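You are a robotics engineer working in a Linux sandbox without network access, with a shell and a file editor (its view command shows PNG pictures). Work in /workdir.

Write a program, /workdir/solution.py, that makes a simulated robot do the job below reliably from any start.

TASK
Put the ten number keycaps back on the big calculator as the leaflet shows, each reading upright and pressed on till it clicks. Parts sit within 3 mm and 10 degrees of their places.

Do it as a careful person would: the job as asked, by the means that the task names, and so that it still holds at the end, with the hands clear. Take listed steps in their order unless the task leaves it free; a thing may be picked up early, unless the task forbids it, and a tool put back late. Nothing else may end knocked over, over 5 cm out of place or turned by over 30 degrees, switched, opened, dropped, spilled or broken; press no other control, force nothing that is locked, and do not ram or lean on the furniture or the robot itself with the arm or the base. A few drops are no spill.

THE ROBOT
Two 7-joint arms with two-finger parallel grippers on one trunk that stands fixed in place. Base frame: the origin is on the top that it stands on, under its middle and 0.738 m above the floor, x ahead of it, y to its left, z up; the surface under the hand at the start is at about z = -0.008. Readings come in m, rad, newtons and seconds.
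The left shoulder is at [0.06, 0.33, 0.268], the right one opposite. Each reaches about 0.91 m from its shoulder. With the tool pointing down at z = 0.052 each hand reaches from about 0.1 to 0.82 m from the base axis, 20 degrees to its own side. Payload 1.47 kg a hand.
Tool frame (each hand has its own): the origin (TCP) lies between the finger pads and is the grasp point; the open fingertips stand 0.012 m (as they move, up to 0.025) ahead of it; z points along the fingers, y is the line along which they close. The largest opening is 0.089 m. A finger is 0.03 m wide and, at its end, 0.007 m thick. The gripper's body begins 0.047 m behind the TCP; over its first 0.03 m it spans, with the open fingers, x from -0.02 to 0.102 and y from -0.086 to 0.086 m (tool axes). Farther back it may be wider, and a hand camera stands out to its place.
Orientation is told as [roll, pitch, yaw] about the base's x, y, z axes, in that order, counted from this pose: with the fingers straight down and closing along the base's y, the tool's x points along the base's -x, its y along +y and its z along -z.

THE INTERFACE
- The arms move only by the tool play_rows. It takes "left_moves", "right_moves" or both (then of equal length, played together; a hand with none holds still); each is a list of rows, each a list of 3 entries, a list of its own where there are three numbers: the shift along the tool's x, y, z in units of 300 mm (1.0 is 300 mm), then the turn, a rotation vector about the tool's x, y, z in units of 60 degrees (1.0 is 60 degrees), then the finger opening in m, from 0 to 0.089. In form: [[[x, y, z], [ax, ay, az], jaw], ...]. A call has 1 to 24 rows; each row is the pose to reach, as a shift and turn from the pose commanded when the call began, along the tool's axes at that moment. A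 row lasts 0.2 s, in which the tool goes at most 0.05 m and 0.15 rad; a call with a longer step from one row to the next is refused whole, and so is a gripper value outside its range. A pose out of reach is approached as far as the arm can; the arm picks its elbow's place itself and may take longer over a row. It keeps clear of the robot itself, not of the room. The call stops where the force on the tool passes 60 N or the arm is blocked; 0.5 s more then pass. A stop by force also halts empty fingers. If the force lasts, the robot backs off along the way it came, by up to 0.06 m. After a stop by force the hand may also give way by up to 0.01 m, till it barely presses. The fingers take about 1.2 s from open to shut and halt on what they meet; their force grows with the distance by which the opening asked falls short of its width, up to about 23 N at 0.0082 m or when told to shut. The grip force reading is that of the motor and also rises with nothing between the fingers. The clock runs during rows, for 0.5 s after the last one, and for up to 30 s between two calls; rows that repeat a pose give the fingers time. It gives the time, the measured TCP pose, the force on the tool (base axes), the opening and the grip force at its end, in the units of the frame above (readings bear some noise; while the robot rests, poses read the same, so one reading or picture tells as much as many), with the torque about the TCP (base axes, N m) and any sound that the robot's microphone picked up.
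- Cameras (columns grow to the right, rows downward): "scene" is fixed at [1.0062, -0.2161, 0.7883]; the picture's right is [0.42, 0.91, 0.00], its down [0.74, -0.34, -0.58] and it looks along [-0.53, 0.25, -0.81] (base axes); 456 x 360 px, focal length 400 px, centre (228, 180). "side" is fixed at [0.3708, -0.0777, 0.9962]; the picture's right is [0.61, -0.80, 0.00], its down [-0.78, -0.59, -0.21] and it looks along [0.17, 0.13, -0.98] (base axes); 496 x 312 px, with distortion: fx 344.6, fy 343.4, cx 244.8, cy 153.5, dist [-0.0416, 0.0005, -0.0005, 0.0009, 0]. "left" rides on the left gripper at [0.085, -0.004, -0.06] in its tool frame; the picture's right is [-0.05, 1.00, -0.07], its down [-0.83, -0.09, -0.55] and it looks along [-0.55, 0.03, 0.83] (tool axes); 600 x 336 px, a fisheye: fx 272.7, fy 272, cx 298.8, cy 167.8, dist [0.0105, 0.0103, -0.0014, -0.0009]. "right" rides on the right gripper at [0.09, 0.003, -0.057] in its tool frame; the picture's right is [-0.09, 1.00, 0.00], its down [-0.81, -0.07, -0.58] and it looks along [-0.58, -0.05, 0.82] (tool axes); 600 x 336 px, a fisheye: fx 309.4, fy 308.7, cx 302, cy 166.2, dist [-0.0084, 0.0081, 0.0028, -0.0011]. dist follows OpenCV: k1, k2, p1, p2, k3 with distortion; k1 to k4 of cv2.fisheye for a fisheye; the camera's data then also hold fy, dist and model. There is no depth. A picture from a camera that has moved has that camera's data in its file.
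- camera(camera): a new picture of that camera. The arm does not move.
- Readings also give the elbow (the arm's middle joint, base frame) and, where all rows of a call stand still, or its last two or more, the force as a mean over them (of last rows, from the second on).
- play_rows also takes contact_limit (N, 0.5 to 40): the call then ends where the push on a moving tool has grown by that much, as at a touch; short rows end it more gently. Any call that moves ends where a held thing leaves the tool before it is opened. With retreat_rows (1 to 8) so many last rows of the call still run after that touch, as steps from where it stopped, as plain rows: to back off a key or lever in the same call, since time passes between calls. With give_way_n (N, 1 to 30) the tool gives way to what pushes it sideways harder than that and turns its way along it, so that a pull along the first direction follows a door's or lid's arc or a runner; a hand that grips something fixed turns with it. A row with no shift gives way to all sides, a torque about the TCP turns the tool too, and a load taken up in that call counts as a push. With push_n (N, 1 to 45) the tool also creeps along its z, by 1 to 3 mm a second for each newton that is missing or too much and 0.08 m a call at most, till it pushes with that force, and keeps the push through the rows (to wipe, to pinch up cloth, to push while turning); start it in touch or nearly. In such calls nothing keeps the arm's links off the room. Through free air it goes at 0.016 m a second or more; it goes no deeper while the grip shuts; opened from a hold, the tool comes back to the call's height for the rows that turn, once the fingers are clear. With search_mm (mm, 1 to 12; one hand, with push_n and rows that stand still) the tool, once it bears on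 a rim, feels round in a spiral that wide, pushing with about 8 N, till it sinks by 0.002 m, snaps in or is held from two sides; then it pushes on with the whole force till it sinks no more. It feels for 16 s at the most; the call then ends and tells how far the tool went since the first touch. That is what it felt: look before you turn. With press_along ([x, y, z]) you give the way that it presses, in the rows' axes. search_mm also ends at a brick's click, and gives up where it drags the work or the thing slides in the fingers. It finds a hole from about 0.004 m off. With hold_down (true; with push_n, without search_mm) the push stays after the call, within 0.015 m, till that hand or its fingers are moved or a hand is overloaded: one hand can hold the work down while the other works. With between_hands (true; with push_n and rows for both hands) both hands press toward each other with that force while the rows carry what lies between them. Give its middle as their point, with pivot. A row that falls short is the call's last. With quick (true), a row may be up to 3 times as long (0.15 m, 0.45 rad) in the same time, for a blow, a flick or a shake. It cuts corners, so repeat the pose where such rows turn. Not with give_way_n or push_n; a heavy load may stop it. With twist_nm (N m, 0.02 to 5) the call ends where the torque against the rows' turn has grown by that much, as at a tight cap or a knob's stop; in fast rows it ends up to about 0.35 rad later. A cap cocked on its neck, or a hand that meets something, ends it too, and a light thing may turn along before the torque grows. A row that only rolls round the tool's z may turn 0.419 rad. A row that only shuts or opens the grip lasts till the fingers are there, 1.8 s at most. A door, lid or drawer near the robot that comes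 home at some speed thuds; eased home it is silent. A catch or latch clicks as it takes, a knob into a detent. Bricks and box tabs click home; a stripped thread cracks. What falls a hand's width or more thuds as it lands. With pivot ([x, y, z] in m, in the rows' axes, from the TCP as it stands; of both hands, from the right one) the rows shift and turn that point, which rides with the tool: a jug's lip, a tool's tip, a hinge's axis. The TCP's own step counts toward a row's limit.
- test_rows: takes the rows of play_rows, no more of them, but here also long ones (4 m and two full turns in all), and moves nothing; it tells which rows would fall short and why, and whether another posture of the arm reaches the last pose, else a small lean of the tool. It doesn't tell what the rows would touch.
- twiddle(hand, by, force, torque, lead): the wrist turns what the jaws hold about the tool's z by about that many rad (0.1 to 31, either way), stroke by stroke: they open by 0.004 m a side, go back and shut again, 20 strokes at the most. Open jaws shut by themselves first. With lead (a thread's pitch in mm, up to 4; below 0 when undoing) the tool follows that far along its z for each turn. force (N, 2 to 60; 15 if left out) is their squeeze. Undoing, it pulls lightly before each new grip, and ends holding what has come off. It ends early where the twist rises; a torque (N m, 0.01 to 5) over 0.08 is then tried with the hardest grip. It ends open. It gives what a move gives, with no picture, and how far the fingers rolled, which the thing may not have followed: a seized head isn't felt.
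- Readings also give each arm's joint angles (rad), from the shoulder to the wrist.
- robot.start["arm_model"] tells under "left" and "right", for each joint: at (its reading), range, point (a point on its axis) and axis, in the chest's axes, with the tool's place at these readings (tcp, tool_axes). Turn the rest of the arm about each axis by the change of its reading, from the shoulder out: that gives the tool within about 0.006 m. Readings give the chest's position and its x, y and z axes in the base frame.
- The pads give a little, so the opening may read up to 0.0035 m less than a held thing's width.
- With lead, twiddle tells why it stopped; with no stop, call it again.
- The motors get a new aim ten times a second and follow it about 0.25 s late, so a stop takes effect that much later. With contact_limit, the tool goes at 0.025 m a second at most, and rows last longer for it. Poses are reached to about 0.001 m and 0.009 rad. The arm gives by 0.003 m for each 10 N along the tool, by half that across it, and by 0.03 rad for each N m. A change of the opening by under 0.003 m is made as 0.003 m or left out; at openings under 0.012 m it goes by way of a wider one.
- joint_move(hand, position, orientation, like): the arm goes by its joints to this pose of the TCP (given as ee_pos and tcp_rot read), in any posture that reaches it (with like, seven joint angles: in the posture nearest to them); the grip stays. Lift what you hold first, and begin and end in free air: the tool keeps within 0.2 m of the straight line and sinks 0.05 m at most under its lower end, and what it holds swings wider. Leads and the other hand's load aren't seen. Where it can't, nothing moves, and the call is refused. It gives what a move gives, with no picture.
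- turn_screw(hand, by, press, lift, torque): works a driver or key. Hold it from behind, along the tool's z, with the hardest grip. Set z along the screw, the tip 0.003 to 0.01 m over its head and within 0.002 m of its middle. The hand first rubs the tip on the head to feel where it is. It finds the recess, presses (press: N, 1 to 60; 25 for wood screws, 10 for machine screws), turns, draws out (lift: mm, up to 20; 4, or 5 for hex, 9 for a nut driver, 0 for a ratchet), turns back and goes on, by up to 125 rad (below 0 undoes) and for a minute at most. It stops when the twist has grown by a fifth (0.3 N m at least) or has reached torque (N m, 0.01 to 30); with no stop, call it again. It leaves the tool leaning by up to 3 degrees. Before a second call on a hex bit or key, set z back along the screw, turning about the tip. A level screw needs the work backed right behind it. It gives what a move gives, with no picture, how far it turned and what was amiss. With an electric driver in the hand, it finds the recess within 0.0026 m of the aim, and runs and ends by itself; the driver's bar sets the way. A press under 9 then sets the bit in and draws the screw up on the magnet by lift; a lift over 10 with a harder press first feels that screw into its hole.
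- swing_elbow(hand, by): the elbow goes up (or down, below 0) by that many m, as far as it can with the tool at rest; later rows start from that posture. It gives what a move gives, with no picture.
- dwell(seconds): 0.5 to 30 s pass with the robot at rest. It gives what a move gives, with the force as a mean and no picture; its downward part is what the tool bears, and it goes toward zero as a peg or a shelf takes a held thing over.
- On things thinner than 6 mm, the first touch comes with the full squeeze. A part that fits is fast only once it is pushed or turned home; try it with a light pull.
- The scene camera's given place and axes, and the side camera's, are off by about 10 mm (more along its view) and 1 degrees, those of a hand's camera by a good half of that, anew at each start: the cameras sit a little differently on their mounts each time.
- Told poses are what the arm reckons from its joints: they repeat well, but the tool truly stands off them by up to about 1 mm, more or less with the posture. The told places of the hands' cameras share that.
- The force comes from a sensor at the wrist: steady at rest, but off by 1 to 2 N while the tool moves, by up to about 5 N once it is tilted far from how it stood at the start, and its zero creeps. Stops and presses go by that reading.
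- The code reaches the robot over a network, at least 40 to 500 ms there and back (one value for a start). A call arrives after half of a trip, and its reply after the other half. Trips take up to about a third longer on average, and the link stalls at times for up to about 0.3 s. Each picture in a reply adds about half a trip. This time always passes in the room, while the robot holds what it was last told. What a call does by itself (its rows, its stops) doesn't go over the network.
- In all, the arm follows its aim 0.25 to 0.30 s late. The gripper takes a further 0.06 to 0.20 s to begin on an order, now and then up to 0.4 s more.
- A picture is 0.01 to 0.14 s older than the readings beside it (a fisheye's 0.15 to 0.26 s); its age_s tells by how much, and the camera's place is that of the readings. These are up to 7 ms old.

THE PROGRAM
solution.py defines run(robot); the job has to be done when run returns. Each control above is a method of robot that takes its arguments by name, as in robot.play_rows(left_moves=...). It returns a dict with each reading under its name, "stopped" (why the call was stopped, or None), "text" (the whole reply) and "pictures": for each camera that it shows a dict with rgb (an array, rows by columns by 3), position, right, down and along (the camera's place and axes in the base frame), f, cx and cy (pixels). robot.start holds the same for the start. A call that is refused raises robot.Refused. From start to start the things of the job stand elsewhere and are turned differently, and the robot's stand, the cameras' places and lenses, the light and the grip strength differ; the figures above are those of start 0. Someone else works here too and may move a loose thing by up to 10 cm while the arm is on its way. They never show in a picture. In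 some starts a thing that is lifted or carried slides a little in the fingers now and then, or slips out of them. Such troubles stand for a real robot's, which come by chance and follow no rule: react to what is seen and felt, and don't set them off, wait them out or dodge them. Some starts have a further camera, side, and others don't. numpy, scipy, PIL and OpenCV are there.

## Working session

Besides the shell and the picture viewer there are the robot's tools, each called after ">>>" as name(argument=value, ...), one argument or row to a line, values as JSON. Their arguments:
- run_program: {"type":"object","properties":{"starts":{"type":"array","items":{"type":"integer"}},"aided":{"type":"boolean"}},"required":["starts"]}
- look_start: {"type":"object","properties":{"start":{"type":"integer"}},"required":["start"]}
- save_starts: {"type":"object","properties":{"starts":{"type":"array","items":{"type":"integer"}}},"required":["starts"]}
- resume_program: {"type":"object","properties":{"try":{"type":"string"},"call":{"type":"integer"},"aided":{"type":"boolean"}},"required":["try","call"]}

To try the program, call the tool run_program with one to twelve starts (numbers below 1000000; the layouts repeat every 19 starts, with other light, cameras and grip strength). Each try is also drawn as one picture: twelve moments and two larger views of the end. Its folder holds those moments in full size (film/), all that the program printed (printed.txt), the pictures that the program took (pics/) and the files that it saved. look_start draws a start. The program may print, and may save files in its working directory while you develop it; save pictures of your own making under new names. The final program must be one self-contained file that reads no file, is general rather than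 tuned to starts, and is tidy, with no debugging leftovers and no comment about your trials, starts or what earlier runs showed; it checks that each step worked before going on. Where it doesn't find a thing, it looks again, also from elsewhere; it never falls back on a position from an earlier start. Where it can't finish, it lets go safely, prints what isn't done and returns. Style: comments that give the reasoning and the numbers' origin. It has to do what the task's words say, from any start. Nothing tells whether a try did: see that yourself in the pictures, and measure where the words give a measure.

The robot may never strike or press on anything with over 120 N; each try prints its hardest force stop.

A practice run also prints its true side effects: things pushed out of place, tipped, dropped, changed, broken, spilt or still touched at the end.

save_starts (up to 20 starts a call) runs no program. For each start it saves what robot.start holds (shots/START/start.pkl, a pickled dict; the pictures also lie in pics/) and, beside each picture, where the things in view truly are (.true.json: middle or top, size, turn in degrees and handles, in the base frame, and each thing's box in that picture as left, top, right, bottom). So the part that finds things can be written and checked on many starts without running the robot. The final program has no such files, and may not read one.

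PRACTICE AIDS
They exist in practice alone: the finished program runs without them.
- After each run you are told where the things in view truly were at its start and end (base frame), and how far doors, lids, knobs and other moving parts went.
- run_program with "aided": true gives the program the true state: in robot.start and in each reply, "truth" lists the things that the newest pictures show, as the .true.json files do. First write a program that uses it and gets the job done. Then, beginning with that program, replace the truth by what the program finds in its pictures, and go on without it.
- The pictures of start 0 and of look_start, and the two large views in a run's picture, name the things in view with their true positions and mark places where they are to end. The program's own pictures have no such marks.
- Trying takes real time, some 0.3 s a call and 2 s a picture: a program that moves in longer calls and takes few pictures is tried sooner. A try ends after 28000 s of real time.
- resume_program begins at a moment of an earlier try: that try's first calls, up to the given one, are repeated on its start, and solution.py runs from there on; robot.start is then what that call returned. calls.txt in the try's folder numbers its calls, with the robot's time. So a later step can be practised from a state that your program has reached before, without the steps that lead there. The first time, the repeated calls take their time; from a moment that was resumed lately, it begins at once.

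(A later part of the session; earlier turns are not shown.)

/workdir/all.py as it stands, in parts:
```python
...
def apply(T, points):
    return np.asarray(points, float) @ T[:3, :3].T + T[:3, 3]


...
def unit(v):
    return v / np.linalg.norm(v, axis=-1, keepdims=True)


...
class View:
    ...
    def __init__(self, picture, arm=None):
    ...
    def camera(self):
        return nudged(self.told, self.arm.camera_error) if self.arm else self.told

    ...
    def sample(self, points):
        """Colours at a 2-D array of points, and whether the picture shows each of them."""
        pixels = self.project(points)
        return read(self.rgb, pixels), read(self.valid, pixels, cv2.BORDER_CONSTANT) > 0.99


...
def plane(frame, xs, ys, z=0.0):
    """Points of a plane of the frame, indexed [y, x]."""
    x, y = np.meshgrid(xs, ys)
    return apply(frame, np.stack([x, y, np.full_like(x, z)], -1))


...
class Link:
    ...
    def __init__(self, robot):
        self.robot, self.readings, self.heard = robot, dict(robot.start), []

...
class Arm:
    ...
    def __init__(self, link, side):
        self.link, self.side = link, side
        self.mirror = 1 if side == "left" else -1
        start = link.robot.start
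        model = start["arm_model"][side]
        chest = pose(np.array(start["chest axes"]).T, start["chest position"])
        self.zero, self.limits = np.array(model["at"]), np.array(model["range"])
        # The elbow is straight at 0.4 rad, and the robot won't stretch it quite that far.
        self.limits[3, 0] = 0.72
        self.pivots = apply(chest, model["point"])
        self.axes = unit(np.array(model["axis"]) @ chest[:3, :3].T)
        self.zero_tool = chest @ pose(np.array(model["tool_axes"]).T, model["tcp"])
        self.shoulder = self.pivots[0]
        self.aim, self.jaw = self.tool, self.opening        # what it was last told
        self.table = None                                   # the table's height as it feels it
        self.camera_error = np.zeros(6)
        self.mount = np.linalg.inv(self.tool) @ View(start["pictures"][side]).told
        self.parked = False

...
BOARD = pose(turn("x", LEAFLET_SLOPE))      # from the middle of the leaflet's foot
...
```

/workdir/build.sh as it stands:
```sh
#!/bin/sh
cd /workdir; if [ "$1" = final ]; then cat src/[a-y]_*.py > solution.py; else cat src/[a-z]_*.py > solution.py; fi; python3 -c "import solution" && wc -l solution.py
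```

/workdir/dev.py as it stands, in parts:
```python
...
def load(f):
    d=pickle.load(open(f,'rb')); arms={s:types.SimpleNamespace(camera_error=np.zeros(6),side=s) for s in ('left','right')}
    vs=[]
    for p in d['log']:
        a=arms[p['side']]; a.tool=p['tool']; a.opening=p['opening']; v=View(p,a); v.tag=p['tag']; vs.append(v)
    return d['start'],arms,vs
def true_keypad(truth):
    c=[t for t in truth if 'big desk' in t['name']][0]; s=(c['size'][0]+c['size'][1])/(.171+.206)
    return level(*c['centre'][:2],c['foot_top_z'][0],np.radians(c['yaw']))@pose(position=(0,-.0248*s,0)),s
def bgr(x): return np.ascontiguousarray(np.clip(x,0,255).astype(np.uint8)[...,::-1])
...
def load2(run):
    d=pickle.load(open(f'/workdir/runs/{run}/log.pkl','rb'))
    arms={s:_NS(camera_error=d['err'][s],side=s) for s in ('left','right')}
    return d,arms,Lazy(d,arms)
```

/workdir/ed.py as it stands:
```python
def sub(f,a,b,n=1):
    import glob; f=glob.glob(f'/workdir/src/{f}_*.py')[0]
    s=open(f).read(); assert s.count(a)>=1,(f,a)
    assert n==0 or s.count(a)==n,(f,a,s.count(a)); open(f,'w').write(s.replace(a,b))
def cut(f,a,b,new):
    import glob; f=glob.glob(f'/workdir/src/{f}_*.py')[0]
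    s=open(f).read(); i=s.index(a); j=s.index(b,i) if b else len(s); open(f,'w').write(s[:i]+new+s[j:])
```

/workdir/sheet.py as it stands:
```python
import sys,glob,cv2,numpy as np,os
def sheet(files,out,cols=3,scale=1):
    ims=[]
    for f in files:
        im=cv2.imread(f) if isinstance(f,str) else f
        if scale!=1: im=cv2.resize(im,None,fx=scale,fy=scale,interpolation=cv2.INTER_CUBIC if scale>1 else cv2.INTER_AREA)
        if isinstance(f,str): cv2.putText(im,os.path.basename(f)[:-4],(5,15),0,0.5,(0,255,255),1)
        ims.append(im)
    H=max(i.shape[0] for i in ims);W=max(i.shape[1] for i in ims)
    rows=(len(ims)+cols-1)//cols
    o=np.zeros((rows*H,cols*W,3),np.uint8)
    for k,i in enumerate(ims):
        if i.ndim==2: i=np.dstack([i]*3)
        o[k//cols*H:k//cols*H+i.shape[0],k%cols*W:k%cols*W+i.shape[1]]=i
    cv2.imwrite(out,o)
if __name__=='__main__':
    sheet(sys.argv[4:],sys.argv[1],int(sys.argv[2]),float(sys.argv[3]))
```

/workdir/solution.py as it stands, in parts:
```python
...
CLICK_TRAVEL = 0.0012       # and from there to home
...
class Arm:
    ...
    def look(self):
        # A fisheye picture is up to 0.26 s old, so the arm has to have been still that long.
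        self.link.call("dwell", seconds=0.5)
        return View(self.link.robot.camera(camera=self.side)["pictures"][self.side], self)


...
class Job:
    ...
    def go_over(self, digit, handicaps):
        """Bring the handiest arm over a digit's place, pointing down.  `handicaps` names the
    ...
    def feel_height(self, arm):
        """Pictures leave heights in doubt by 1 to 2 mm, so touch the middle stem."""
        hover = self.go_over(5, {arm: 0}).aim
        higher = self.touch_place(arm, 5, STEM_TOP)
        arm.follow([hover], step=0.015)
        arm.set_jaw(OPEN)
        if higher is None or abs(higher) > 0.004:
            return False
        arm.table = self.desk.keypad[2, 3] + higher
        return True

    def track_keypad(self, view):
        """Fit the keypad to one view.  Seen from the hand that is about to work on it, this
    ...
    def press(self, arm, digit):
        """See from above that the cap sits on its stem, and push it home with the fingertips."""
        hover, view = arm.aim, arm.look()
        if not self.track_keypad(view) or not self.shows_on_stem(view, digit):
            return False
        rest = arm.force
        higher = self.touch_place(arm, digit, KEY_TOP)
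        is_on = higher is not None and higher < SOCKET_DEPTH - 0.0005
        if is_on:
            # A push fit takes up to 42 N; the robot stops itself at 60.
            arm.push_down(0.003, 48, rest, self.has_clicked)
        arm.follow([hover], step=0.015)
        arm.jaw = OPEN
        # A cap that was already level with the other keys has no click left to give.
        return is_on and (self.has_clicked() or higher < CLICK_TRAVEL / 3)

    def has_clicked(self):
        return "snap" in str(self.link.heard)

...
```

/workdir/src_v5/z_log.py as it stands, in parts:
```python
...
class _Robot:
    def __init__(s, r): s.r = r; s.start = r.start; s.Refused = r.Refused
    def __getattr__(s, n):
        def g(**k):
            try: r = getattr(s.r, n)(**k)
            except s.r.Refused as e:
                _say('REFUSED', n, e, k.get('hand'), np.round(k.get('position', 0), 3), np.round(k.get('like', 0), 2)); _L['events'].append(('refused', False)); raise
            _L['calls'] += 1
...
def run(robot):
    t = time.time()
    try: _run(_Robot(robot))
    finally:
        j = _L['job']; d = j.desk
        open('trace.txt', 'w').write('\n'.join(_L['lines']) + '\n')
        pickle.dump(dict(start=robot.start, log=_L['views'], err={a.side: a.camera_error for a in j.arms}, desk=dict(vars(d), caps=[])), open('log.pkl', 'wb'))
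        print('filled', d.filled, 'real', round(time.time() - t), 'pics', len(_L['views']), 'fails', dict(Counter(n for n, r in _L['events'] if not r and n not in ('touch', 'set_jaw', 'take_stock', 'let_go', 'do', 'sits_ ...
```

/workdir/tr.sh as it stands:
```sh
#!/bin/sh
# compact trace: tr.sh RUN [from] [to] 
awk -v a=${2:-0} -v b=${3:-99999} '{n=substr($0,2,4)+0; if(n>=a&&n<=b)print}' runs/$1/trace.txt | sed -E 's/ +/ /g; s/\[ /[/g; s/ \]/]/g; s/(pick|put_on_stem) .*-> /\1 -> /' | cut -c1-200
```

>>> run_program(
  starts=[30400,31351,32303,33254,34208,35160,36114,37067,38018,38955,39912,40864],
)

```text
start 30400: the program ran to its end; ended at 1180 s after 609 calls; force stops 0; side effects: none; picture: runs/033_start30400/film.png
truly, at the start (base frame, m): big desk calculator middle [0.495, 0.112, 0.02], turned 19.0 degrees; number keycap middle [0.376, 0.022, 0.003], turned -114.0 degrees; number keycap middle [0.314, -0.016, 0.003], turned -166.0 degrees; number keycap middle [0.337, 0.168, 0.003], turned -67.0 degrees; number keycap middle [0.205, 0.126, 0.003], turned -33.0 degrees; number keycap middle [0.177, 0.0, 0.003], turned -100.0 degrees; number keycap middle [0.721, 0.131, 0.003], turned 97.0 degrees; number keycap middle [0.843, -0.01, -0.001], turned 154.0 degrees; number keycap middle [0.674, 0.195, 0.003], turned 81.0 degrees; number keycap middle [0.745, 0.213, 0.003], turned 34.0 degrees; number keycap middle [0.829, 0.17, 0.003], turned 51.0 degrees; calculator leaflet middle [0.432, 0.386, 0.125], turned 16.0 degrees; blue keycap tray middle [0.267, 0.056, -0.002], turned 20.0 degrees
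truly, at the end (base frame, m): big desk calculator middle [0.494, 0.112, 0.02], turned 19.0 degrees; number keycap middle [0.476, 0.081, 0.018], turned 19.0 degrees; number keycap middle [0.52, 0.124, 0.018], turned 19.0 degrees; number keycap middle [0.485, 0.056, 0.018], turned 19.0 degrees; number keycap middle [0.528, 0.099, 0.018], turned 19.0 degrees; number keycap middle [0.493, 0.031, 0.018], turned 19.0 degrees; number keycap middle [0.468, 0.106, 0.018], turned 19.0 degrees; number keycap middle [0.511, 0.065, 0.018], turned 19.0 degrees; number keycap middle [0.502, 0.09, 0.018], turned 19.0 degrees; number keycap middle [0.494, 0.115, 0.018], turned 19.0 degrees; number keycap middle [0.537, 0.074, 0.018], turned 19.0 degrees
All ten keycaps are on.
filled [9, 8, 7, 6, 5, 4, 3, 2, 1, 0] real 1281 pics 91 fails {} laid 2

start 31351: the program ran to its end; ended at 1013 s after 649 calls; force stops 0; side effects: none; picture: runs/033_start31351/film.png
truly, at the start (base frame, m): big desk calculator middle [0.339, 0.096, 0.026], turned -98.0 degrees; number keycap middle [0.302, 0.284, 0.008], turned 176.0 degrees; number keycap middle [0.297, 0.337, 0.008], turned -35.0 degrees; number keycap middle [0.402, 0.252, 0.008], turned 2.0 degrees; number keycap middle [0.349, 0.328, 0.008], turned -66.0 degrees; number keycap middle [0.333, 0.456, 0.008], turned -113.0 degrees; number keycap middle [0.231, -0.088, 0.008], turned -91.0 degrees; number keycap middle [0.207, -0.172, 0.008], turned 52.0 degrees; number keycap middle [0.332, -0.07, 0.008], turned -43.0 degrees; number keycap middle [0.272, -0.108, 0.008], turned 105.0 degrees; number keycap middle [0.24, -0.24, 0.008], turned 67.0 degrees; calculator leaflet middle [0.597, 0.082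, 0.129], turned -102.0 degrees; blue keycap tray middle [0.37, 0.345, 0.003], turned -95.0 degrees; brown keycap tray middle [0.292, -0.157, 0.003], turned -97.0 degrees
truly, at the end (base frame, m): big desk calculator middle [0.253, 0.089, 0.026], turned -99.0 degrees; number keycap middle [0.233, 0.122, 0.025], turned -99.0 degrees; number keycap middle [0.251, 0.059, 0.025], turned -99.0 degrees; number keycap middle [0.205, 0.126, 0.025], turned -100.0 degrees; number keycap middle [0.223, 0.064, 0.025], turned -99.0 degrees; number keycap middle [0.177, 0.131, 0.025], turned -100.0 degrees; number keycap middle [0.261, 0.117, 0.025], turned -98.0 degrees; number keycap middle [0.2, 0.097, 0.025], turned -100.0 degrees; number keycap middle [0.228, 0.093, 0.025], turned -100.0 degrees; number keycap middle [0.256, 0.088, 0.025], turned -99.0 degrees; number keycap middle [0.195, 0.068, 0.025], turned -99.0 degrees
All ten keycaps are on.
filled [9, 8, 7, 6, 5, 4, 3, 2, 1, 0] real 1182 pics 95 fails {'feel_height': 1, 'find_leaflet': 1, 'refused': 1, 'put_on_stem': 1} laid 1

start 32303: the program ran to its end; ended at 931 s after 606 calls; force stops 0; side effects: none; picture: runs/033_start32303/film.png
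truly, at the start (base frame, m): big desk calculator middle [0.335, 0.022, 0.019], turned -81.0 degrees; number keycap middle [0.204, 0.201, 0.001], turned -63.0 degrees; number keycap middle [0.192, 0.251, 0.001], turned 54.0 degrees; number keycap middle [0.344, 0.22, 0.001], turned 101.0 degrees; number keycap middle [0.322, 0.316, 0.001], turned -22.0 degrees; number keycap middle [0.222, 0.375, 0.001], turned -99.0 degrees; number keycap middle [0.285, -0.179, 0.001], turned 118.0 degrees; number keycap middle [0.279, -0.232, 0.001], turned 22.0 degrees; number keycap middle [0.417, -0.173, 0.001], turned -17.0 degrees; number keycap middle [0.362, -0.232, 0.001], turned -49.0 degrees; number keycap middle [0.367, -0.326, 0.001], turned -28.0 degrees; brown keycap tray middle [0.356, -0.232, -0.004], turned -74.0 degrees; calculator leaflet middle [0.581, -0.007, 0.123], turned -74.0 degrees; blue keycap tray middle [0.268, 0.277, -0.004], turned -81.0 degrees
truly, at the end (base frame, m): big desk calculator middle [0.336, 0.022, 0.019], turned -81.0 degrees; number keycap middle [0.307, 0.047, 0.018], turned -81.0 degrees; number keycap middle [0.343, -0.006, 0.018], turned -81.0 degrees; number keycap middle [0.28, 0.043, 0.018], turned -81.0 degrees; number keycap middle [0.316, -0.01, 0.018], turned -81.0 degrees; number keycap middle [0.253, 0.039, 0.018], turned -82.0 degrees; number keycap middle [0.335, 0.051, 0.018], turned -81.0 degrees; number keycap middle [0.284, 0.014, 0.018], turned -81.0 degrees; number keycap middle [0.312, 0.018, 0.018], turned -81.0 degrees; number keycap middle [0.339, 0.023, 0.018], turned -81.0 degrees; number keycap middle [0.289, -0.014, 0.018], turned -81.0 degrees
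All ten keycaps are on.
filled [9, 8, 7, 6, 5, 4, 3, 2, 1, 0] real 1057 pics 91 fails {} laid 2

start 33254: the program ran to its end; ended at 1100 s after 709 calls; force stops 0; side effects: none; picture: runs/033_start33254/film.png
truly, at the start (base frame, m): big desk calculator middle [0.299, -0.075, 0.024], turned -105.0 degrees; number keycap middle [0.294, 0.145, 0.005], turned 152.0 degrees; number keycap middle [0.305, 0.223, 0.005], turned 72.0 degrees; number keycap middle [0.436, 0.063, 0.005], turned 135.0 degrees; number keycap middle [0.432, 0.208, 0.005], turned -37.0 degrees; number keycap middle [0.386, 0.279, 0.005], turned 11.0 degrees; number keycap middle [0.215, -0.261, 0.005], turned 12.0 degrees; number keycap middle [0.174, -0.399, 0.005], turned 33.0 degrees; number keycap middle [0.332, -0.26, 0.005], turned 117.0 degrees; number keycap middle [0.304, -0.329, 0.005], turned -7.0 degrees; number keycap middle [0.206, -0.436, 0.005], turned 63.0 degrees; blue keycap tray middle [0.373, 0.182, 0.0], turned -110.0 degrees; calculator leaflet middle [0.573, -0.202, 0.126], turned -98.0 degrees; brown keycap tray middle [0.262, -0.356, 0.0], turned -100.0 degrees
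truly, at the end (base frame, m): big desk calculator middle [0.299, -0.075, 0.024], turned -105.0 degrees; number keycap middle [0.282, -0.04, 0.022], turned -110.0 degrees; number keycap middle [0.294, -0.105, 0.022], turned -106.0 degrees; number keycap middle [0.254, -0.032, 0.022], turned -105.0 degrees; number keycap middle [0.266, -0.098, 0.022], turned -106.0 degrees; number keycap middle [0.226, -0.025, 0.022], turned -106.0 degrees; number keycap middle [0.31, -0.047, 0.022], turned -104.0 degrees; number keycap middle [0.246, -0.061, 0.022], turned -105.0 degrees; number keycap middle [0.274, -0.069, 0.022], turned -106.0 degrees; number keycap middle [0.302, -0.076, 0.022], turned -105.0 degrees; number keycap middle [0.238, -0.09, 0.022], turned -105.0 degrees
All ten keycaps are on.
filled [9, 8, 7, 6, 5, 4, 3, 2, 1, 0] real 1254 pics 102 fails {} laid 4

start 34208: the program ran to its end; ended at 1190 s after 799 calls; force stops 0; side effects: none; picture: runs/033_start34208/film.png
truly, at the start (base frame, m): big desk calculator middle [0.343, 0.057, 0.027], turned -107.0 degrees; number keycap middle [0.256, 0.251, 0.009], turned -145.0 degrees; number keycap middle [0.263, 0.321, 0.009], turned -77.0 degrees; number keycap middle [0.386, 0.262, 0.009], turned 30.0 degrees; number keycap middle [0.35, 0.351, 0.009], turned -158.0 degrees; number keycap middle [0.279, 0.365, 0.009], turned -34.0 degrees; number keycap middle [0.272, -0.156, 0.009], turned 34.0 degrees; number keycap middle [0.163, -0.252, 0.006], turned -36.0 degrees; number keycap middle [0.424, -0.165, 0.014], turned -119.0 degrees; number keycap middle [0.386, -0.272, 0.009], turned 100.0 degrees; number keycap middle [0.288, -0.294, 0.009], turned 177.0 degrees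; calculator leaflet middle [0.595, 0.066, 0.132], turned -101.0 degrees; blue keycap tray middle [0.328, 0.323, 0.005], turned -91.0 degrees; brown keycap tray middle [0.318, -0.24, 0.005], turned -94.0 degrees
truly, at the end (base frame, m): big desk calculator middle [0.343, 0.056, 0.027], turned -107.0 degrees; number keycap middle [0.328, 0.09, 0.026], turned -107.0 degrees; number keycap middle [0.338, 0.028, 0.026], turned -106.0 degrees; number keycap middle [0.301, 0.098, 0.026], turned -106.0 degrees; number keycap middle [0.311, 0.035, 0.026], turned -106.0 degrees; number keycap middle [0.275, 0.106, 0.026], turned -107.0 degrees; number keycap middle [0.354, 0.082, 0.026], turned -103.0 degrees; number keycap middle [0.293, 0.07, 0.026], turned -107.0 degrees; number keycap middle [0.32, 0.063, 0.026], turned -107.0 degrees; number keycap middle [0.346, 0.055, 0.026], turned -106.0 degrees; number keycap middle [0.285, 0.043, 0.026], turned -107.0 degrees
All ten keycaps are on.
filled [9, 8, 7, 6, 5, 4, 3, 2, 1, 0] real 1384 pics 110 fails {'reach': 2, 'pick': 2, 'put_on_stem': 1, 'refused': 14, 'transfer': 1} laid 3

start 35160: the program ran to its end; ended at 1235 s after 708 calls; force stops 0; side effects: none; picture: runs/033_start35160/film.png
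truly, at the start (base frame, m): big desk calculator middle [0.327, 0.01, 0.028], turned -73.0 degrees; number keycap middle [0.226, 0.2, 0.009], turned 99.0 degrees; number keycap middle [0.223, 0.26, 0.009], turned -54.0 degrees; number keycap middle [0.31, 0.176, 0.009], turned -81.0 degrees; number keycap middle [0.258, 0.313, 0.009], turned 117.0 degrees; number keycap middle [0.233, 0.387, 0.009], turned -111.0 degrees; number keycap middle [0.292, -0.174, 0.009], turned -96.0 degrees; number keycap middle [0.29, -0.336, 0.009], turned -160.0 degrees; number keycap middle [0.421, -0.141, 0.009], turned -5.0 degrees; number keycap middle [0.375, -0.212, 0.009], turned 108.0 degrees; number keycap middle [0.369, -0.308, 0.009], turned -173.0 degrees; brown keycap tray middle [0.366, -0.242, 0.004], turned -73.0 degrees; calculator leaflet middle [0.591, 0.032, 0.13], turned -90.0 degrees; blue keycap tray middle [0.294, 0.282, 0.004], turned -85.0 degrees
truly, at the end (base frame, m): big desk calculator middle [0.327, 0.009, 0.028], turned -73.0 degrees; number keycap middle [0.294, 0.03, 0.026], turned -72.0 degrees; number keycap middle [0.339, -0.018, 0.026], turned -72.0 degrees; number keycap middle [0.266, 0.022, 0.026], turned -73.0 degrees; number keycap middle [0.311, -0.027, 0.026], turned -73.0 degrees; number keycap middle [0.239, 0.013, 0.026], turned -73.0 degrees; number keycap middle [0.321, 0.039, 0.026], turned -73.0 degrees; number keycap middle [0.275, -0.007, 0.026], turned -73.0 degrees; number keycap middle [0.303, 0.002, 0.026], turned -73.0 degrees; number keycap middle [0.33, 0.01, 0.026], turned -73.0 degrees; number keycap middle [0.284, -0.035, 0.026], turned -73.0 degrees
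All ten keycaps are on.
filled [9, 8, 7, 6, 5, 4, 3, 2, 1, 0] real 1416 pics 98 fails {} laid 3

start 36114: the program ran to its end; ended at 1035 s after 676 calls; force stops 0; side effects: none; picture: runs/033_start36114/film.png
truly, at the start (base frame, m): big desk calculator middle [0.28, 0.08, 0.024], turned -80.0 degrees; number keycap middle [0.202, 0.247, 0.005], turned -170.0 degrees; number keycap middle [0.183, 0.306, 0.005], turned 92.0 degrees; number keycap middle [0.34, 0.283, 0.005], turned -75.0 degrees; number keycap middle [0.301, 0.326, 0.005], turned 59.0 degrees; number keycap middle [0.21, 0.412, 0.005], turned -171.0 degrees; number keycap middle [0.273, -0.058, 0.005], turned 114.0 degrees; number keycap middle [0.252, -0.189, 0.005], turned 11.0 degrees; number keycap middle [0.341, -0.091, 0.005], turned 41.0 degrees; number keycap middle [0.393, -0.198, 0.005], turned -79.0 degrees; number keycap middle [0.329, -0.254, 0.005], turned -26.0 degrees; blue keycap tray middle [0.253, 0.345, 0.0], turned -76.0 degrees; brown keycap tray middle [0.347, -0.159, 0.0], turned -80.0 degrees; calculator leaflet middle [0.571, 0.129, 0.126], turned -88.0 degrees
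truly, at the end (base frame, m): big desk calculator middle [0.28, 0.08, 0.024], turned -80.0 degrees; number keycap middle [0.249, 0.105, 0.023], turned -81.0 degrees; number keycap middle [0.289, 0.05, 0.023], turned -80.0 degrees; number keycap middle [0.22, 0.1, 0.023], turned -80.0 degrees; number keycap middle [0.26, 0.045, 0.023], turned -80.0 degrees; number keycap middle [0.192, 0.095, 0.023], turned -79.0 degrees; number keycap middle [0.278, 0.11, 0.023], turned -79.0 degrees; number keycap middle [0.226, 0.07, 0.023], turned -81.0 degrees; number keycap middle [0.254, 0.075, 0.023], turned -80.0 degrees; number keycap middle [0.283, 0.08, 0.023], turned -80.0 degrees; number keycap middle [0.231, 0.04, 0.023], turned -80.0 degrees
All ten keycaps are on.
filled [9, 8, 7, 6, 5, 4, 3, 2, 1, 0] real 1199 pics 98 fails {} laid 3

start 37067: the program ran to its end; ended at 1000 s after 626 calls; force stops 0; side effects: none; picture: runs/033_start37067/film.png
truly, at the start (base frame, m): big desk calculator middle [0.301, 0.059, 0.023], turned -97.0 degrees; number keycap middle [0.222, 0.201, 0.005], turned -125.0 degrees; number keycap middle [0.246, 0.335, 0.005], turned 82.0 degrees; number keycap middle [0.374, 0.258, 0.005], turned 113.0 degrees; number keycap middle [0.379, 0.367, 0.005], turned 98.0 degrees; number keycap middle [0.301, 0.37, 0.005], turned -160.0 degrees; number keycap middle [0.236, -0.156, 0.005], turned 176.0 degrees; number keycap middle [0.102, -0.226, 0.001], turned 82.0 degrees; number keycap middle [0.354, -0.132, 0.005], turned 155.0 degrees; number keycap middle [0.343, -0.179, 0.005], turned 146.0 degrees; number keycap middle [0.278, -0.276, 0.005], turned 169.0 degrees; brown keycap tray middle [0.295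, -0.2, 0.0], turned -92.0 degrees; calculator leaflet middle [0.57, 0.04, 0.126], turned -95.0 degrees; blue keycap tray middle [0.308, 0.305, 0.0], turned -94.0 degrees
truly, at the end (base frame, m): big desk calculator middle [0.301, 0.059, 0.023], turned -97.0 degrees; number keycap middle [0.281, 0.09, 0.021], turned -97.0 degrees; number keycap middle [0.301, 0.03, 0.021], turned -97.0 degrees; number keycap middle [0.253, 0.094, 0.021], turned -97.0 degrees; number keycap middle [0.273, 0.033, 0.021], turned -98.0 degrees; number keycap middle [0.226, 0.097, 0.021], turned -97.0 degrees; number keycap middle [0.308, 0.087, 0.021], turned -98.0 degrees; number keycap middle [0.25, 0.065, 0.021], turned -97.0 degrees; number keycap middle [0.277, 0.062, 0.021], turned -97.0 degrees; number keycap middle [0.305, 0.058, 0.021], turned -97.0 degrees; number keycap middle [0.246, 0.037, 0.021], turned -97.0 degrees
All ten keycaps are on.
filled [9, 8, 7, 6, 5, 4, 3, 2, 1, 0] real 1128 pics 93 fails {} laid 2

start 38018: the program ran to its end; ended at 1075 s after 678 calls; force stops 0; side effects: none; picture: runs/033_start38018/film.png
truly, at the start (base frame, m): big desk calculator middle [0.312, -0.094, 0.027], turned -82.0 degrees; number keycap middle [0.339, 0.143, 0.009], turned -28.0 degrees; number keycap middle [0.252, 0.096, 0.009], turned 94.0 degrees; number keycap middle [0.283, 0.222, 0.009], turned 17.0 degrees; number keycap middle [0.203, 0.175, 0.009], turned -39.0 degrees; number keycap middle [0.258, 0.319, 0.005], turned -149.0 degrees; number keycap middle [0.313, -0.262, 0.009], turned 32.0 degrees; number keycap middle [0.291, -0.34, 0.009], turned 4.0 degrees; number keycap middle [0.405, -0.208, 0.009], turned -73.0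 degrees; number keycap middle [0.441, -0.33, 0.009], turned 73.0 degrees; number keycap middle [0.35, -0.392, 0.009], turned -145.0 degrees; calculator leaflet middle [0.538, 0.067, 0.131], turned -72.0 degrees; brown keycap tray middle [0.383, -0.328, 0.004], turned -72.0 degrees; blue keycap tray middle [0.254, 0.171, 0.004], turned 16.0 degrees
truly, at the end (base frame, m): big desk calculator middle [0.312, -0.094, 0.027], turned -82.0 degrees; number keycap middle [0.284, -0.069, 0.026], turned -80.0 degrees; number keycap middle [0.319, -0.121, 0.026], turned -82.0 degrees; number keycap middle [0.257, -0.073, 0.026], turned -82.0 degrees; number keycap middle [0.292, -0.125, 0.026], turned -82.0 degrees; number keycap middle [0.231, -0.076, 0.026], turned -83.0 degrees; number keycap middle [0.311, -0.066, 0.026], turned -81.0 degrees; number keycap middle [0.261, -0.101, 0.026], turned -82.0 degrees; number keycap middle [0.288, -0.097, 0.026], turned -82.0 degrees; number keycap middle [0.315, -0.093, 0.026], turned -82.0 degrees; number keycap middle [0.265, -0.129, 0.026], turned -81.0 degrees
All ten keycaps are on.
filled [9, 8, 7, 6, 5, 4, 3, 2, 1, 0] real 1239 pics 94 fails {} laid 2

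start 38955: the program ran to its end; ended at 1369 s after 710 calls; force stops 0; side effects: none; picture: runs/033_start38955/film.png
truly, at the start (base frame, m): big desk calculator middle [0.28, 0.163, 0.019], turned -84.0 degrees; number keycap middle [0.224, 0.328, 0.001], turned -152.0 degrees; number keycap middle [0.209, 0.393, 0.001], turned -48.0 degrees; number keycap middle [0.386, 0.357, 0.001], turned 101.0 degrees; number keycap middle [0.321, 0.426, 0.001], turned -59.0 degrees; number keycap middle [0.208, 0.521, 0.001], turned -84.0 degrees; number keycap middle [0.23, -0.028, 0.001], turned 31.0 degrees; number keycap middle [0.11, -0.112, -0.003], turned -133.0 degrees; number keycap middle [0.356, -0.072, 0.001], turned -127.0 degrees; number keycap middle [0.362, -0.135, 0.001], turned -98.0 degrees; number keycap middle [0.266, -0.184, 0.001], turned -57.0 degrees; calculator leaflet middle [0.55, 0.219, 0.123], turned -93.0 degrees; brown keycap tray middle [0.295, -0.099, -0.003], turned -86.0 degrees; blue keycap tray middle [0.27, 0.432, -0.003], turned -81.0 degrees
truly, at the end (base frame, m): big desk calculator middle [0.323, 0.206, 0.019], turned -78.0 degrees; number keycap middle [0.293, 0.228, 0.017], turned -77.0 degrees; number keycap middle [0.331, 0.179, 0.017], turned -78.0 degrees; number keycap middle [0.267, 0.223, 0.017], turned -78.0 degrees; number keycap middle [0.305, 0.173, 0.017], turned -77.0 degrees; number keycap middle [0.241, 0.217, 0.017], turned -79.0 degrees; number keycap middle [0.32, 0.234, 0.017], turned -78.0 degrees; number keycap middle [0.273, 0.195, 0.017], turned -80.0 degrees; number keycap middle [0.299, 0.201, 0.017], turned -78.0 degrees; number keycap middle [0.326, 0.206,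 0.017], turned -78.0 degrees; number keycap middle [0.279, 0.168, 0.017], turned -78.0 degrees
All ten keycaps are on.
filled [9, 8, 7, 6, 5, 4, 3, 2, 1, 0] real 1450 pics 109 fails {'feel_height': 1} laid 3

start 39912: the program ran to its end; ended at 1240 s after 687 calls; force stops 0; side effects: none; picture: runs/033_start39912/film.png
truly, at the start (base frame, m): big desk calculator middle [0.295, 0.086, 0.024], turned -117.0 degrees; number keycap middle [0.282, 0.276, 0.014], turned 54.0 degrees; number keycap middle [0.416, 0.353, 0.006], turned 27.0 degrees; number keycap middle [0.392, 0.228, 0.006], turned 70.0 degrees; number keycap middle [0.456, 0.227, 0.006], turned -153.0 degrees; number keycap middle [0.466, 0.343, 0.006], turned 80.0 degrees; number keycap middle [0.131, -0.015, 0.006], turned 80.0 degrees; number keycap middle [0.078, -0.113, 0.006], turned -146.0 degrees; number keycap middle [0.248, -0.093, 0.006], turned -27.0 degrees; number keycap middle [0.191, -0.211, 0.006], turned -78.0 degrees; number keycap middle [0.076, -0.162, 0.006], turned 57.0 degrees; calculator leaflet middle [0.513, -0.03, 0.128], turned -120.0 degrees; blue keycap tray middle [0.44, 0.292, 0.002], turned -134.0 degrees
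truly, at the end (base frame, m): big desk calculator middle [0.295, 0.086, 0.024], turned -117.0 degrees; number keycap middle [0.286, 0.122, 0.023], turned -117.0 degrees; number keycap middle [0.284, 0.059, 0.023], turned -117.0 degrees; number keycap middle [0.262, 0.135, 0.023], turned -115.0 degrees; number keycap middle [0.26, 0.071, 0.023], turned -118.0 degrees; number keycap middle [0.237, 0.147, 0.023], turned -118.0 degrees; number keycap middle [0.311, 0.109, 0.023], turned -118.0 degrees; number keycap middle [0.249, 0.109, 0.023], turned -117.0 degrees; number keycap middle [0.273, 0.097, 0.023], turned -118.0 degrees; number keycap middle [0.298, 0.084, 0.023], turned -118.0 degrees; number keycap middle [0.236, 0.084, 0.023], turned -117.0 degrees
All ten keycaps are on.
filled [9, 8, 7, 6, 5, 4, 3, 2, 1, 0] real 1385 pics 100 fails {'refused': 1, 'reach': 2, 'descend': 1, 'transfer': 1, 'pick': 1} laid 3

start 40864: the program ran to its end; ended at 998 s after 650 calls; force stops 0; side effects: none; picture: runs/033_start40864/film.png
truly, at the start (base frame, m): big desk calculator middle [0.28, 0.08, 0.024], turned -80.0 degrees; number keycap middle [0.202, 0.247, 0.005], turned -170.0 degrees; number keycap middle [0.183, 0.306, 0.005], turned 92.0 degrees; number keycap middle [0.34, 0.283, 0.005], turned -75.0 degrees; number keycap middle [0.301, 0.326, 0.005], turned 59.0 degrees; number keycap middle [0.21, 0.412, 0.005], turned -171.0 degrees; number keycap middle [0.273, -0.058, 0.005], turned 114.0 degrees; number keycap middle [0.252, -0.189, 0.005], turned 11.0 degrees; number keycap middle [0.341, -0.091, 0.005], turned 41.0 degrees; number keycap middle [0.393, -0.198, 0.005], turned -79.0 degrees; number keycap middle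 [0.329, -0.254, 0.005], turned -26.0 degrees; brown keycap tray middle [0.347, -0.159, 0.0], turned -80.0 degrees; calculator leaflet middle [0.571, 0.129, 0.126], turned -88.0 degrees; blue keycap tray middle [0.253, 0.345, 0.0], turned -76.0 degrees
truly, at the end (base frame, m): big desk calculator middle [0.28, 0.079, 0.024], turned -80.0 degrees; number keycap middle [0.249, 0.105, 0.023], turned -81.0 degrees; number keycap middle [0.289, 0.05, 0.023], turned -80.0 degrees; number keycap middle [0.22, 0.099, 0.023], turned -79.0 degrees; number keycap middle [0.26, 0.045, 0.023], turned -80.0 degrees; number keycap middle [0.191, 0.094, 0.023], turned -80.0 degrees; number keycap middle [0.278, 0.11, 0.023], turned -80.0 degrees; number keycap middle [0.226, 0.07, 0.023], turned -80.0 degrees; number keycap middle [0.254, 0.075, 0.023], turned -81.0 degrees; number keycap middle [0.283, 0.08, 0.023], turned -80.0 degrees; number keycap middle [0.231, 0.04, 0.023], turned -78.0 degrees
All ten keycaps are on.
filled [9, 8, 7, 6, 5, 4, 3, 2, 1, 0] real 1107 pics 98 fails {} laid 3
```

```bash
cd /workdir && cat > t38.py <<'EOF'
from dev import *
ims=[];names=[]
for f in sorted(glob.glob('runs/03[123]_*/log.pkl')):
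    run=f.split('/')[1]; d,arms,vs=load2(run); L=d['desk']['leaflet']
    if L is None: continue
    B=L@BOARD; pts=plane(B,np.arange(-.21,.21,.0014),np.arange(.305,0,-.0014))
    best=None
    for k in range(min(len(vs),60)):
        p=d['log'][k]; eye=np.array(p['position']); c=apply(B,[0,.15,0]); r=eye-c
        s=(unit(r)@B[:3,2])/np.linalg.norm(r)*(max(0,-unit(r)@np.array(p['along'])))**3
        if best is None or s>best[0]: best=(s,k)
    v=vs[best[1]]; col,sh=v.sample(pts); col=col*sh[...,None]*200/np.percentile(col[sh],85)
    im=bgr(col); cv2.putText(im,run[9:],(2,14),0,.5,(0,0,255),1); ims.append(im)
print(len(ims),ims[0].shape)
ims=ims[:36]
while len(ims)%6: ims.append(ims[0]*0)
cv2.imwrite('v/leaf.png',np.vstack([np.hstack(ims[i:i+6]) for i in range(0,len(ims),6)]))
EOF
python3 t38.py
```

```text
36 (218, 300, 3)
```

View /workdir/v/leaf.png

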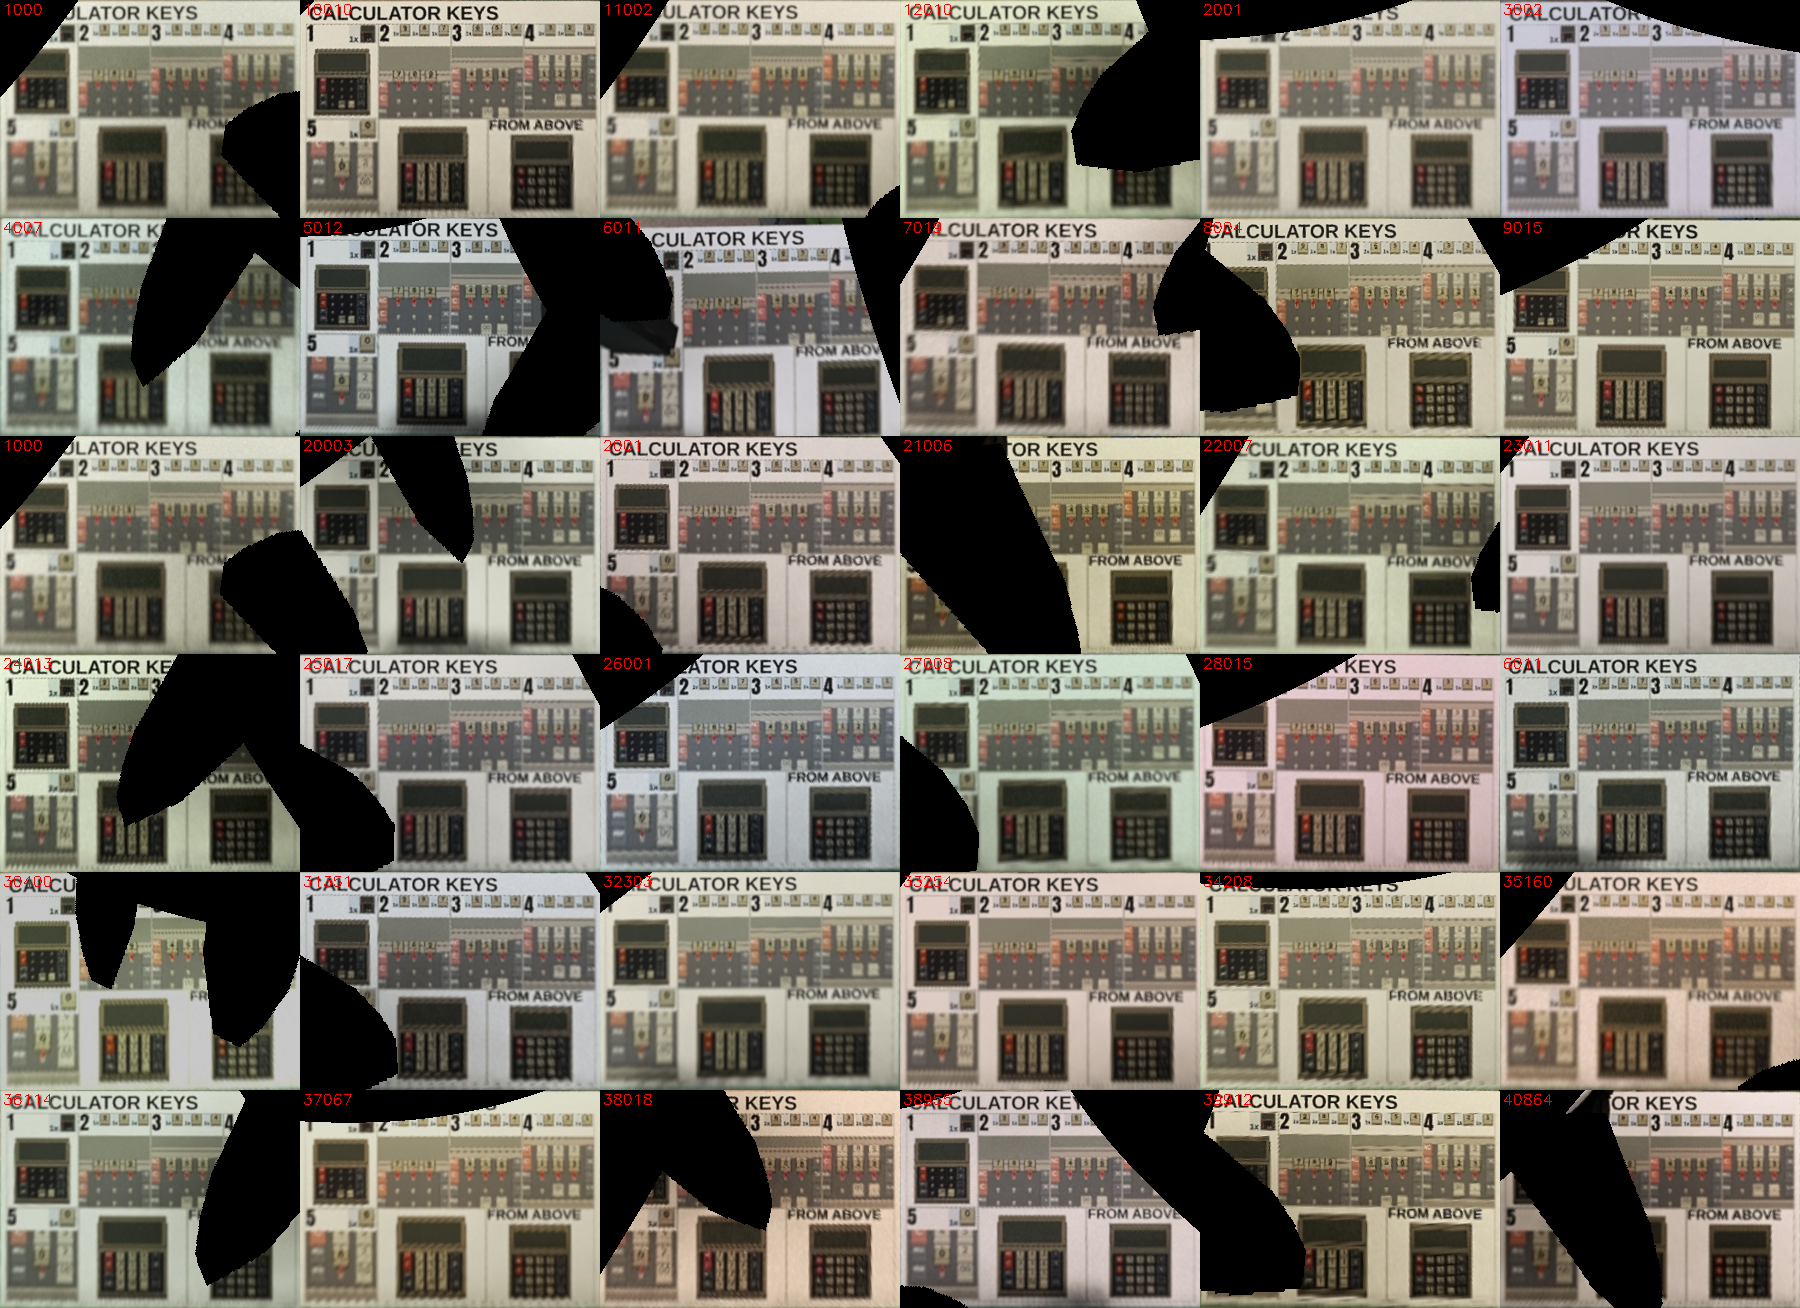

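```bash
cd /workdir && cat > /tmp/e2.py <<'EOF'
import sys; sys.path.insert(0,'/workdir')
from ed import *
sub('i','''        hover = self.go_over(5, {arm: 0}).aim
        higher =''','''        hover, arm.table = self.go_over(5, {arm: 0}).aim, self.desk.table
        if not self.track_keypad(arm.look()):
            return False
        higher =''')
sub('i','''        arm.table = self.desk.keypad[2, 3] + higher
''','''        arm.table += higher
''')
sub('i','''        # A cap that was already level with the other keys has no click left to give.
        return is_on and (self.has_clicked() or higher < CLICK_TRAVEL / 3)
''','''        if is_on and not self.has_clicked():
            # A cap that was already level with the other keys has no click left to give, but
            # neither has any other key that was slid under the fingers.
            return higher < CLICK_TRAVEL / 3 and self.track_keypad(arm.look())
        return is_on
''')
EOF
python3 /tmp/e2.py; ./build.sh; sh tr.sh 031_start1000 0 75 | grep -E "calibrate|feel|find_keypad|touch_place"; echo; sh tr.sh 031_start6011 0 75 | grep -E "calibrate|feel|find_keypad|touch_place|look" | cut -c1-120; tail -25 runs/021_start24/solution.py | cut -c1-200 | grep -n -i -E "resume|start" ; head -c 600 runs/021_start24/calls.txt; grep -l -i resume runs/*/solution.py
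```

```text
1978 solution.py
[6 17s v 1] find_keypad ([0.269 0.096 -0.005],[0.276 0.089 -0.005],[0.399 -0.291 -0.005],[0.446 0.162 -0.005]) -> view 
[33 59s v 8] calibrate -> (T[273.3 96.2 -4.1]y-117.5,0.9817,0.9577) 
[38 70s v 8] touch_place left 5 0.0275 -> 0.0008 
[40 74s v 8] feel_height left -> True 
[40 74s v 8] calibrate -> (T[273.2 96.1 -3.3]y-117.6,0.9815,0.9462) 
[42 76s v 9] calibrate_camera left -> 0.9815 
[70 126s v 15] calibrate -> (T[271.3 86.9 18.7]y-117.5,0.9420,0.3918) 
[73 130s v 16] find_keypad ([0.274 0.097 -0.003]) -> view 

[6 15s v 1] look left -> view T[340.6 -34.1 355.3]y-150.1 F[-0.8 1.6 0.8] w33.6
[6 15s v 1] find_keypad ([0.32 -0.039 -0.005],[0.325 -0.034 -0.005],[0.314 -0.035 -0.005],[0.333 -0.035 -0.005]) -> view
[9 18s v 2] look left -> view T[468.8 -8.3 425.2]y-90.1 F[-0.9 0.5 -0.1] w33.6
[12 24s v 3] look left -> view T[369. -14.2 329.1]y-119.9 F[-0.6 1.2 0.4] w33.6
[15 27s v 4] look left -> view T[310.4 -9.4 149.9]y-120.1 F[-0.7 1.1 0.5] w33.6
[19 31s v 5] look left -> view T[263. -86. 107.8]y-150.1 F[0.1 -0.4 -0.1] w33.6
[24 39s v 6] look left -> view T[296.5 11.1 114.8]y59.8 F[0.1 0.1 0.1] w33.6
[29 45s v 7] look left -> view T[308.2 -40.1 114.9]y-29.9 F[0.1 0.2 0.1] w33.6
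[33 50s v 8] look left -> view T[205.5 -39. 211.8]y-179.8 F[0.1 0. 0.1] w33.6
[33 50s v 8] calibrate -> (T[299.5 -33. -4.4]y-88.1,1.0382,0.3755) 
[36 54s v 9] look left -> view T[327.5 -18.8 355.3]y-120.1 F[-0.6 1.2 0.5] w33.6
[36 54s v 9] find_keypad ([0.312 -0.034 -0.005]) -> view 
[39 57s v 10] look left -> view T[291.8 30.8 329.4]y-120.1 F[-0.6 0.9 0.4] w33.6
[42 60s v 11] look left -> view T[234. 37.1 149.4]y-119.8 F[-0.4 1.2 0.7] w33.6
[47 68s v 12] look left -> view T[200.2 -51.8 107.8]y-119.8 F[0.2 -0.3 0.1] w33.6
[52 79s v 13] look left -> view T[220.2 57.7 114.6]y60.0 F[0.1 0.2 0.1] w33.6
[57 85s v 14] look left -> view T[230.9 5.8 114.5]y-30.0 F[0.1 0.3 0.3] w33.6
[61 90s v 15] look left -> view T[142.1 -35.5 212.2]y-150.0 F[0.1 0.2 0.1] w33.6
[61 90s v 15] calibrate -> (T[244. 11.8 -6.7]y-88.2,1.0400,0.4789) 
[64 93s v 16] look left -> view T[241.1 33.2 354.6]y-89.9 F[-0.3 0.8 -0.1] w33.6
[64 93s v 16] find_keypad ([0.235 0.012 -0.005]) -> view 
1 1.1 s play_rows
2 2.5 s play_rows
3 5.5 s joint_move
4 8.6 s joint_move
5 8.7 s test_rows
6 8.9 s test_rows
7 9.0 s test_rows
8 9.1 s test_rows
9 14.8 s joint_move
10 14.9 s test_rows
11 15.1 s test_rows
12 15.2 s test_rows
13 15.3 s test_rows
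14 19.7 s joint_move
15 19.9 s test_rows
16 20.0 s test_rows
17 20.2 s test_rows
18 20.3 s test_rows
19 23.6 s joint_move
20 23.7 s test_rows
21 23.9 s test_rows
22 24.0 s test_rows
23 24.1 s test_rows
24 28.6 s joint_move
25 28.8 s test_rows
26 28.9 s test_rows
27 29.1 s test_rows
28 29.2 s test_rows
29 34.8 s joint_move
30 34.9 s test_rows
31 35.1 s 
```

```bash
cd /workdir && cat > /tmp/e3.py <<'EOF'
import sys,pickle,json; sys.path.insert(0,'/workdir')
from ed import *
d=pickle.load(open('/workdir/runs/031_start1000/log.pkl','rb'))
m=json.dumps(d['start']['arm_model'],default=lambda a:a.tolist())
sub('z','''    def __init__(s, r): s.r = r; s.start = r.start; s.Refused = r.Refused
''','''    def __init__(s, r):
        s.r = r; s.start = r.start; s.Refused = r.Refused
        if r.start.get('time_s', 1) > 0.5 or 'right' not in r.start['pictures']:
            s.start = dict(r.dwell(seconds=0.5)); s.start['arm_model'] = r.start.get('arm_model') or _MODEL
            s.start['pictures'] = {c: r.camera(camera=c)['pictures'][c] for c in ('scene', 'left', 'right')}
_MODEL = '''+m+'''
class _Robot(_Robot):
''')
sub('z','start=robot.start, log','start=j.link.robot.start, log')
EOF
python3 /tmp/e3.py; ./build.sh; sed -n '5,10p;70,74p' runs/031_start1000/calls.txt
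```

```text
5 17.1 s dwell
6 17.4 s camera
7 19.8 s joint_move
8 21.1 s dwell
9 21.3 s camera
10 25.6 s joint_move
70 125.8 s camera
71 129.1 s joint_move
72 130.3 s dwell
73 130.5 s camera
74 132.4 s joint_moveTraceback (most recent call last):
  File "<string>", line 1, in <module>
    import solution
  File "/workdir/solution.py", line 1912, in <module>
    _MODEL = {"left": {"at": [-1.19154, -0.21764, 0.92171, 2.10644, 0.18832, 1.17304, 2.78677], "range": [[-3.05433, 3.05433], [-2.02458, 2.05949], [-3.05433, 3.05433], [-0.05236, 3.15905], [-3.05433, 3.05433], [-1.65806, 3.10669], [-3.05433, 3.05433]], "point": [[0.06, 0.33, 0.0], [0.06, 0.33, 0.0], [0.0366, 0.2712, 0.2861], [0.0869, 0.2845, 0.293], [0.4158, 0.3909, 0.231], [0.4158, 0.3909, 0.231], [0.4872, 0.4172, 0.1341]], "axis": [[0.0, 0.0, -1.0], [-0.9289, 0.3703, 0.0], [0.08, 0.2006, -0.9764], [-0.2735, 0.9463, 0.1721], [-0.8651, -0.3203, 0.3861], [-0.3475, 0.9377, -0.0007], [-0.0015, 0.0002, 1.0]], "slides": [false, false, false, false, false, false, false], "tcp": [0.4874, 0.4172, -0.0157], "tool_axes": [[-1.0, 0.0001, -0.0015], [0.0001, 1.0, -0.0002], [0.0015, -0.0002, -1.0]]}, "right": {"at": [0.81838, -0.26424, -0.15341, 2.07624, -0.04049, 1.32628, -2.45899], "range": [[-3.05433, 3.05433], [-2.02458, 2.05949], [-3.05433, 3.05433], [-0.05236, 3.15905], [-3.05433, 3.05433], [-1.65806, 3.10669], [-3.05433, 3.05433]], "point": [[0.06, -0.33, 0.0], [0.06, -0.33, 0.0], [0.0077, -0.3858, 0.2829], [0.0478, -0.3548, 0.2964], [0.3228, -0.1365, 0.2888], [0.3228, -0.1365, 0.2888], [0.3819, -0.0886, 0.1918]], "axis": [[0.0, 0.0, 1.0], [-0.73, 0.6834, 0.0], [-0.1784, -0.1906, 0.9653], [-0.6206, 0.7831, 0.0399], [0.7545, 0.6102, -0.2417], [-0.6288, 0.7776, 0.0006], [0.0, 0.0008, -1.0]], "slides": [false, false, false, false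, false, false, false], "tcp": [0.3819, -0.0885, 0.042], "tool_axes": [[-1.0, 0.0027, 0.0], [0.0027, 1.0, 0.0008], [0.0, 0.0008, -1.0]]}}
                                                                                                                                                                                                                                                                                                                                                                                                                                                                                                                                                                                                                                                 ^^^^^
NameError: name 'false' is not defined. Did you mean: 'False'?
```

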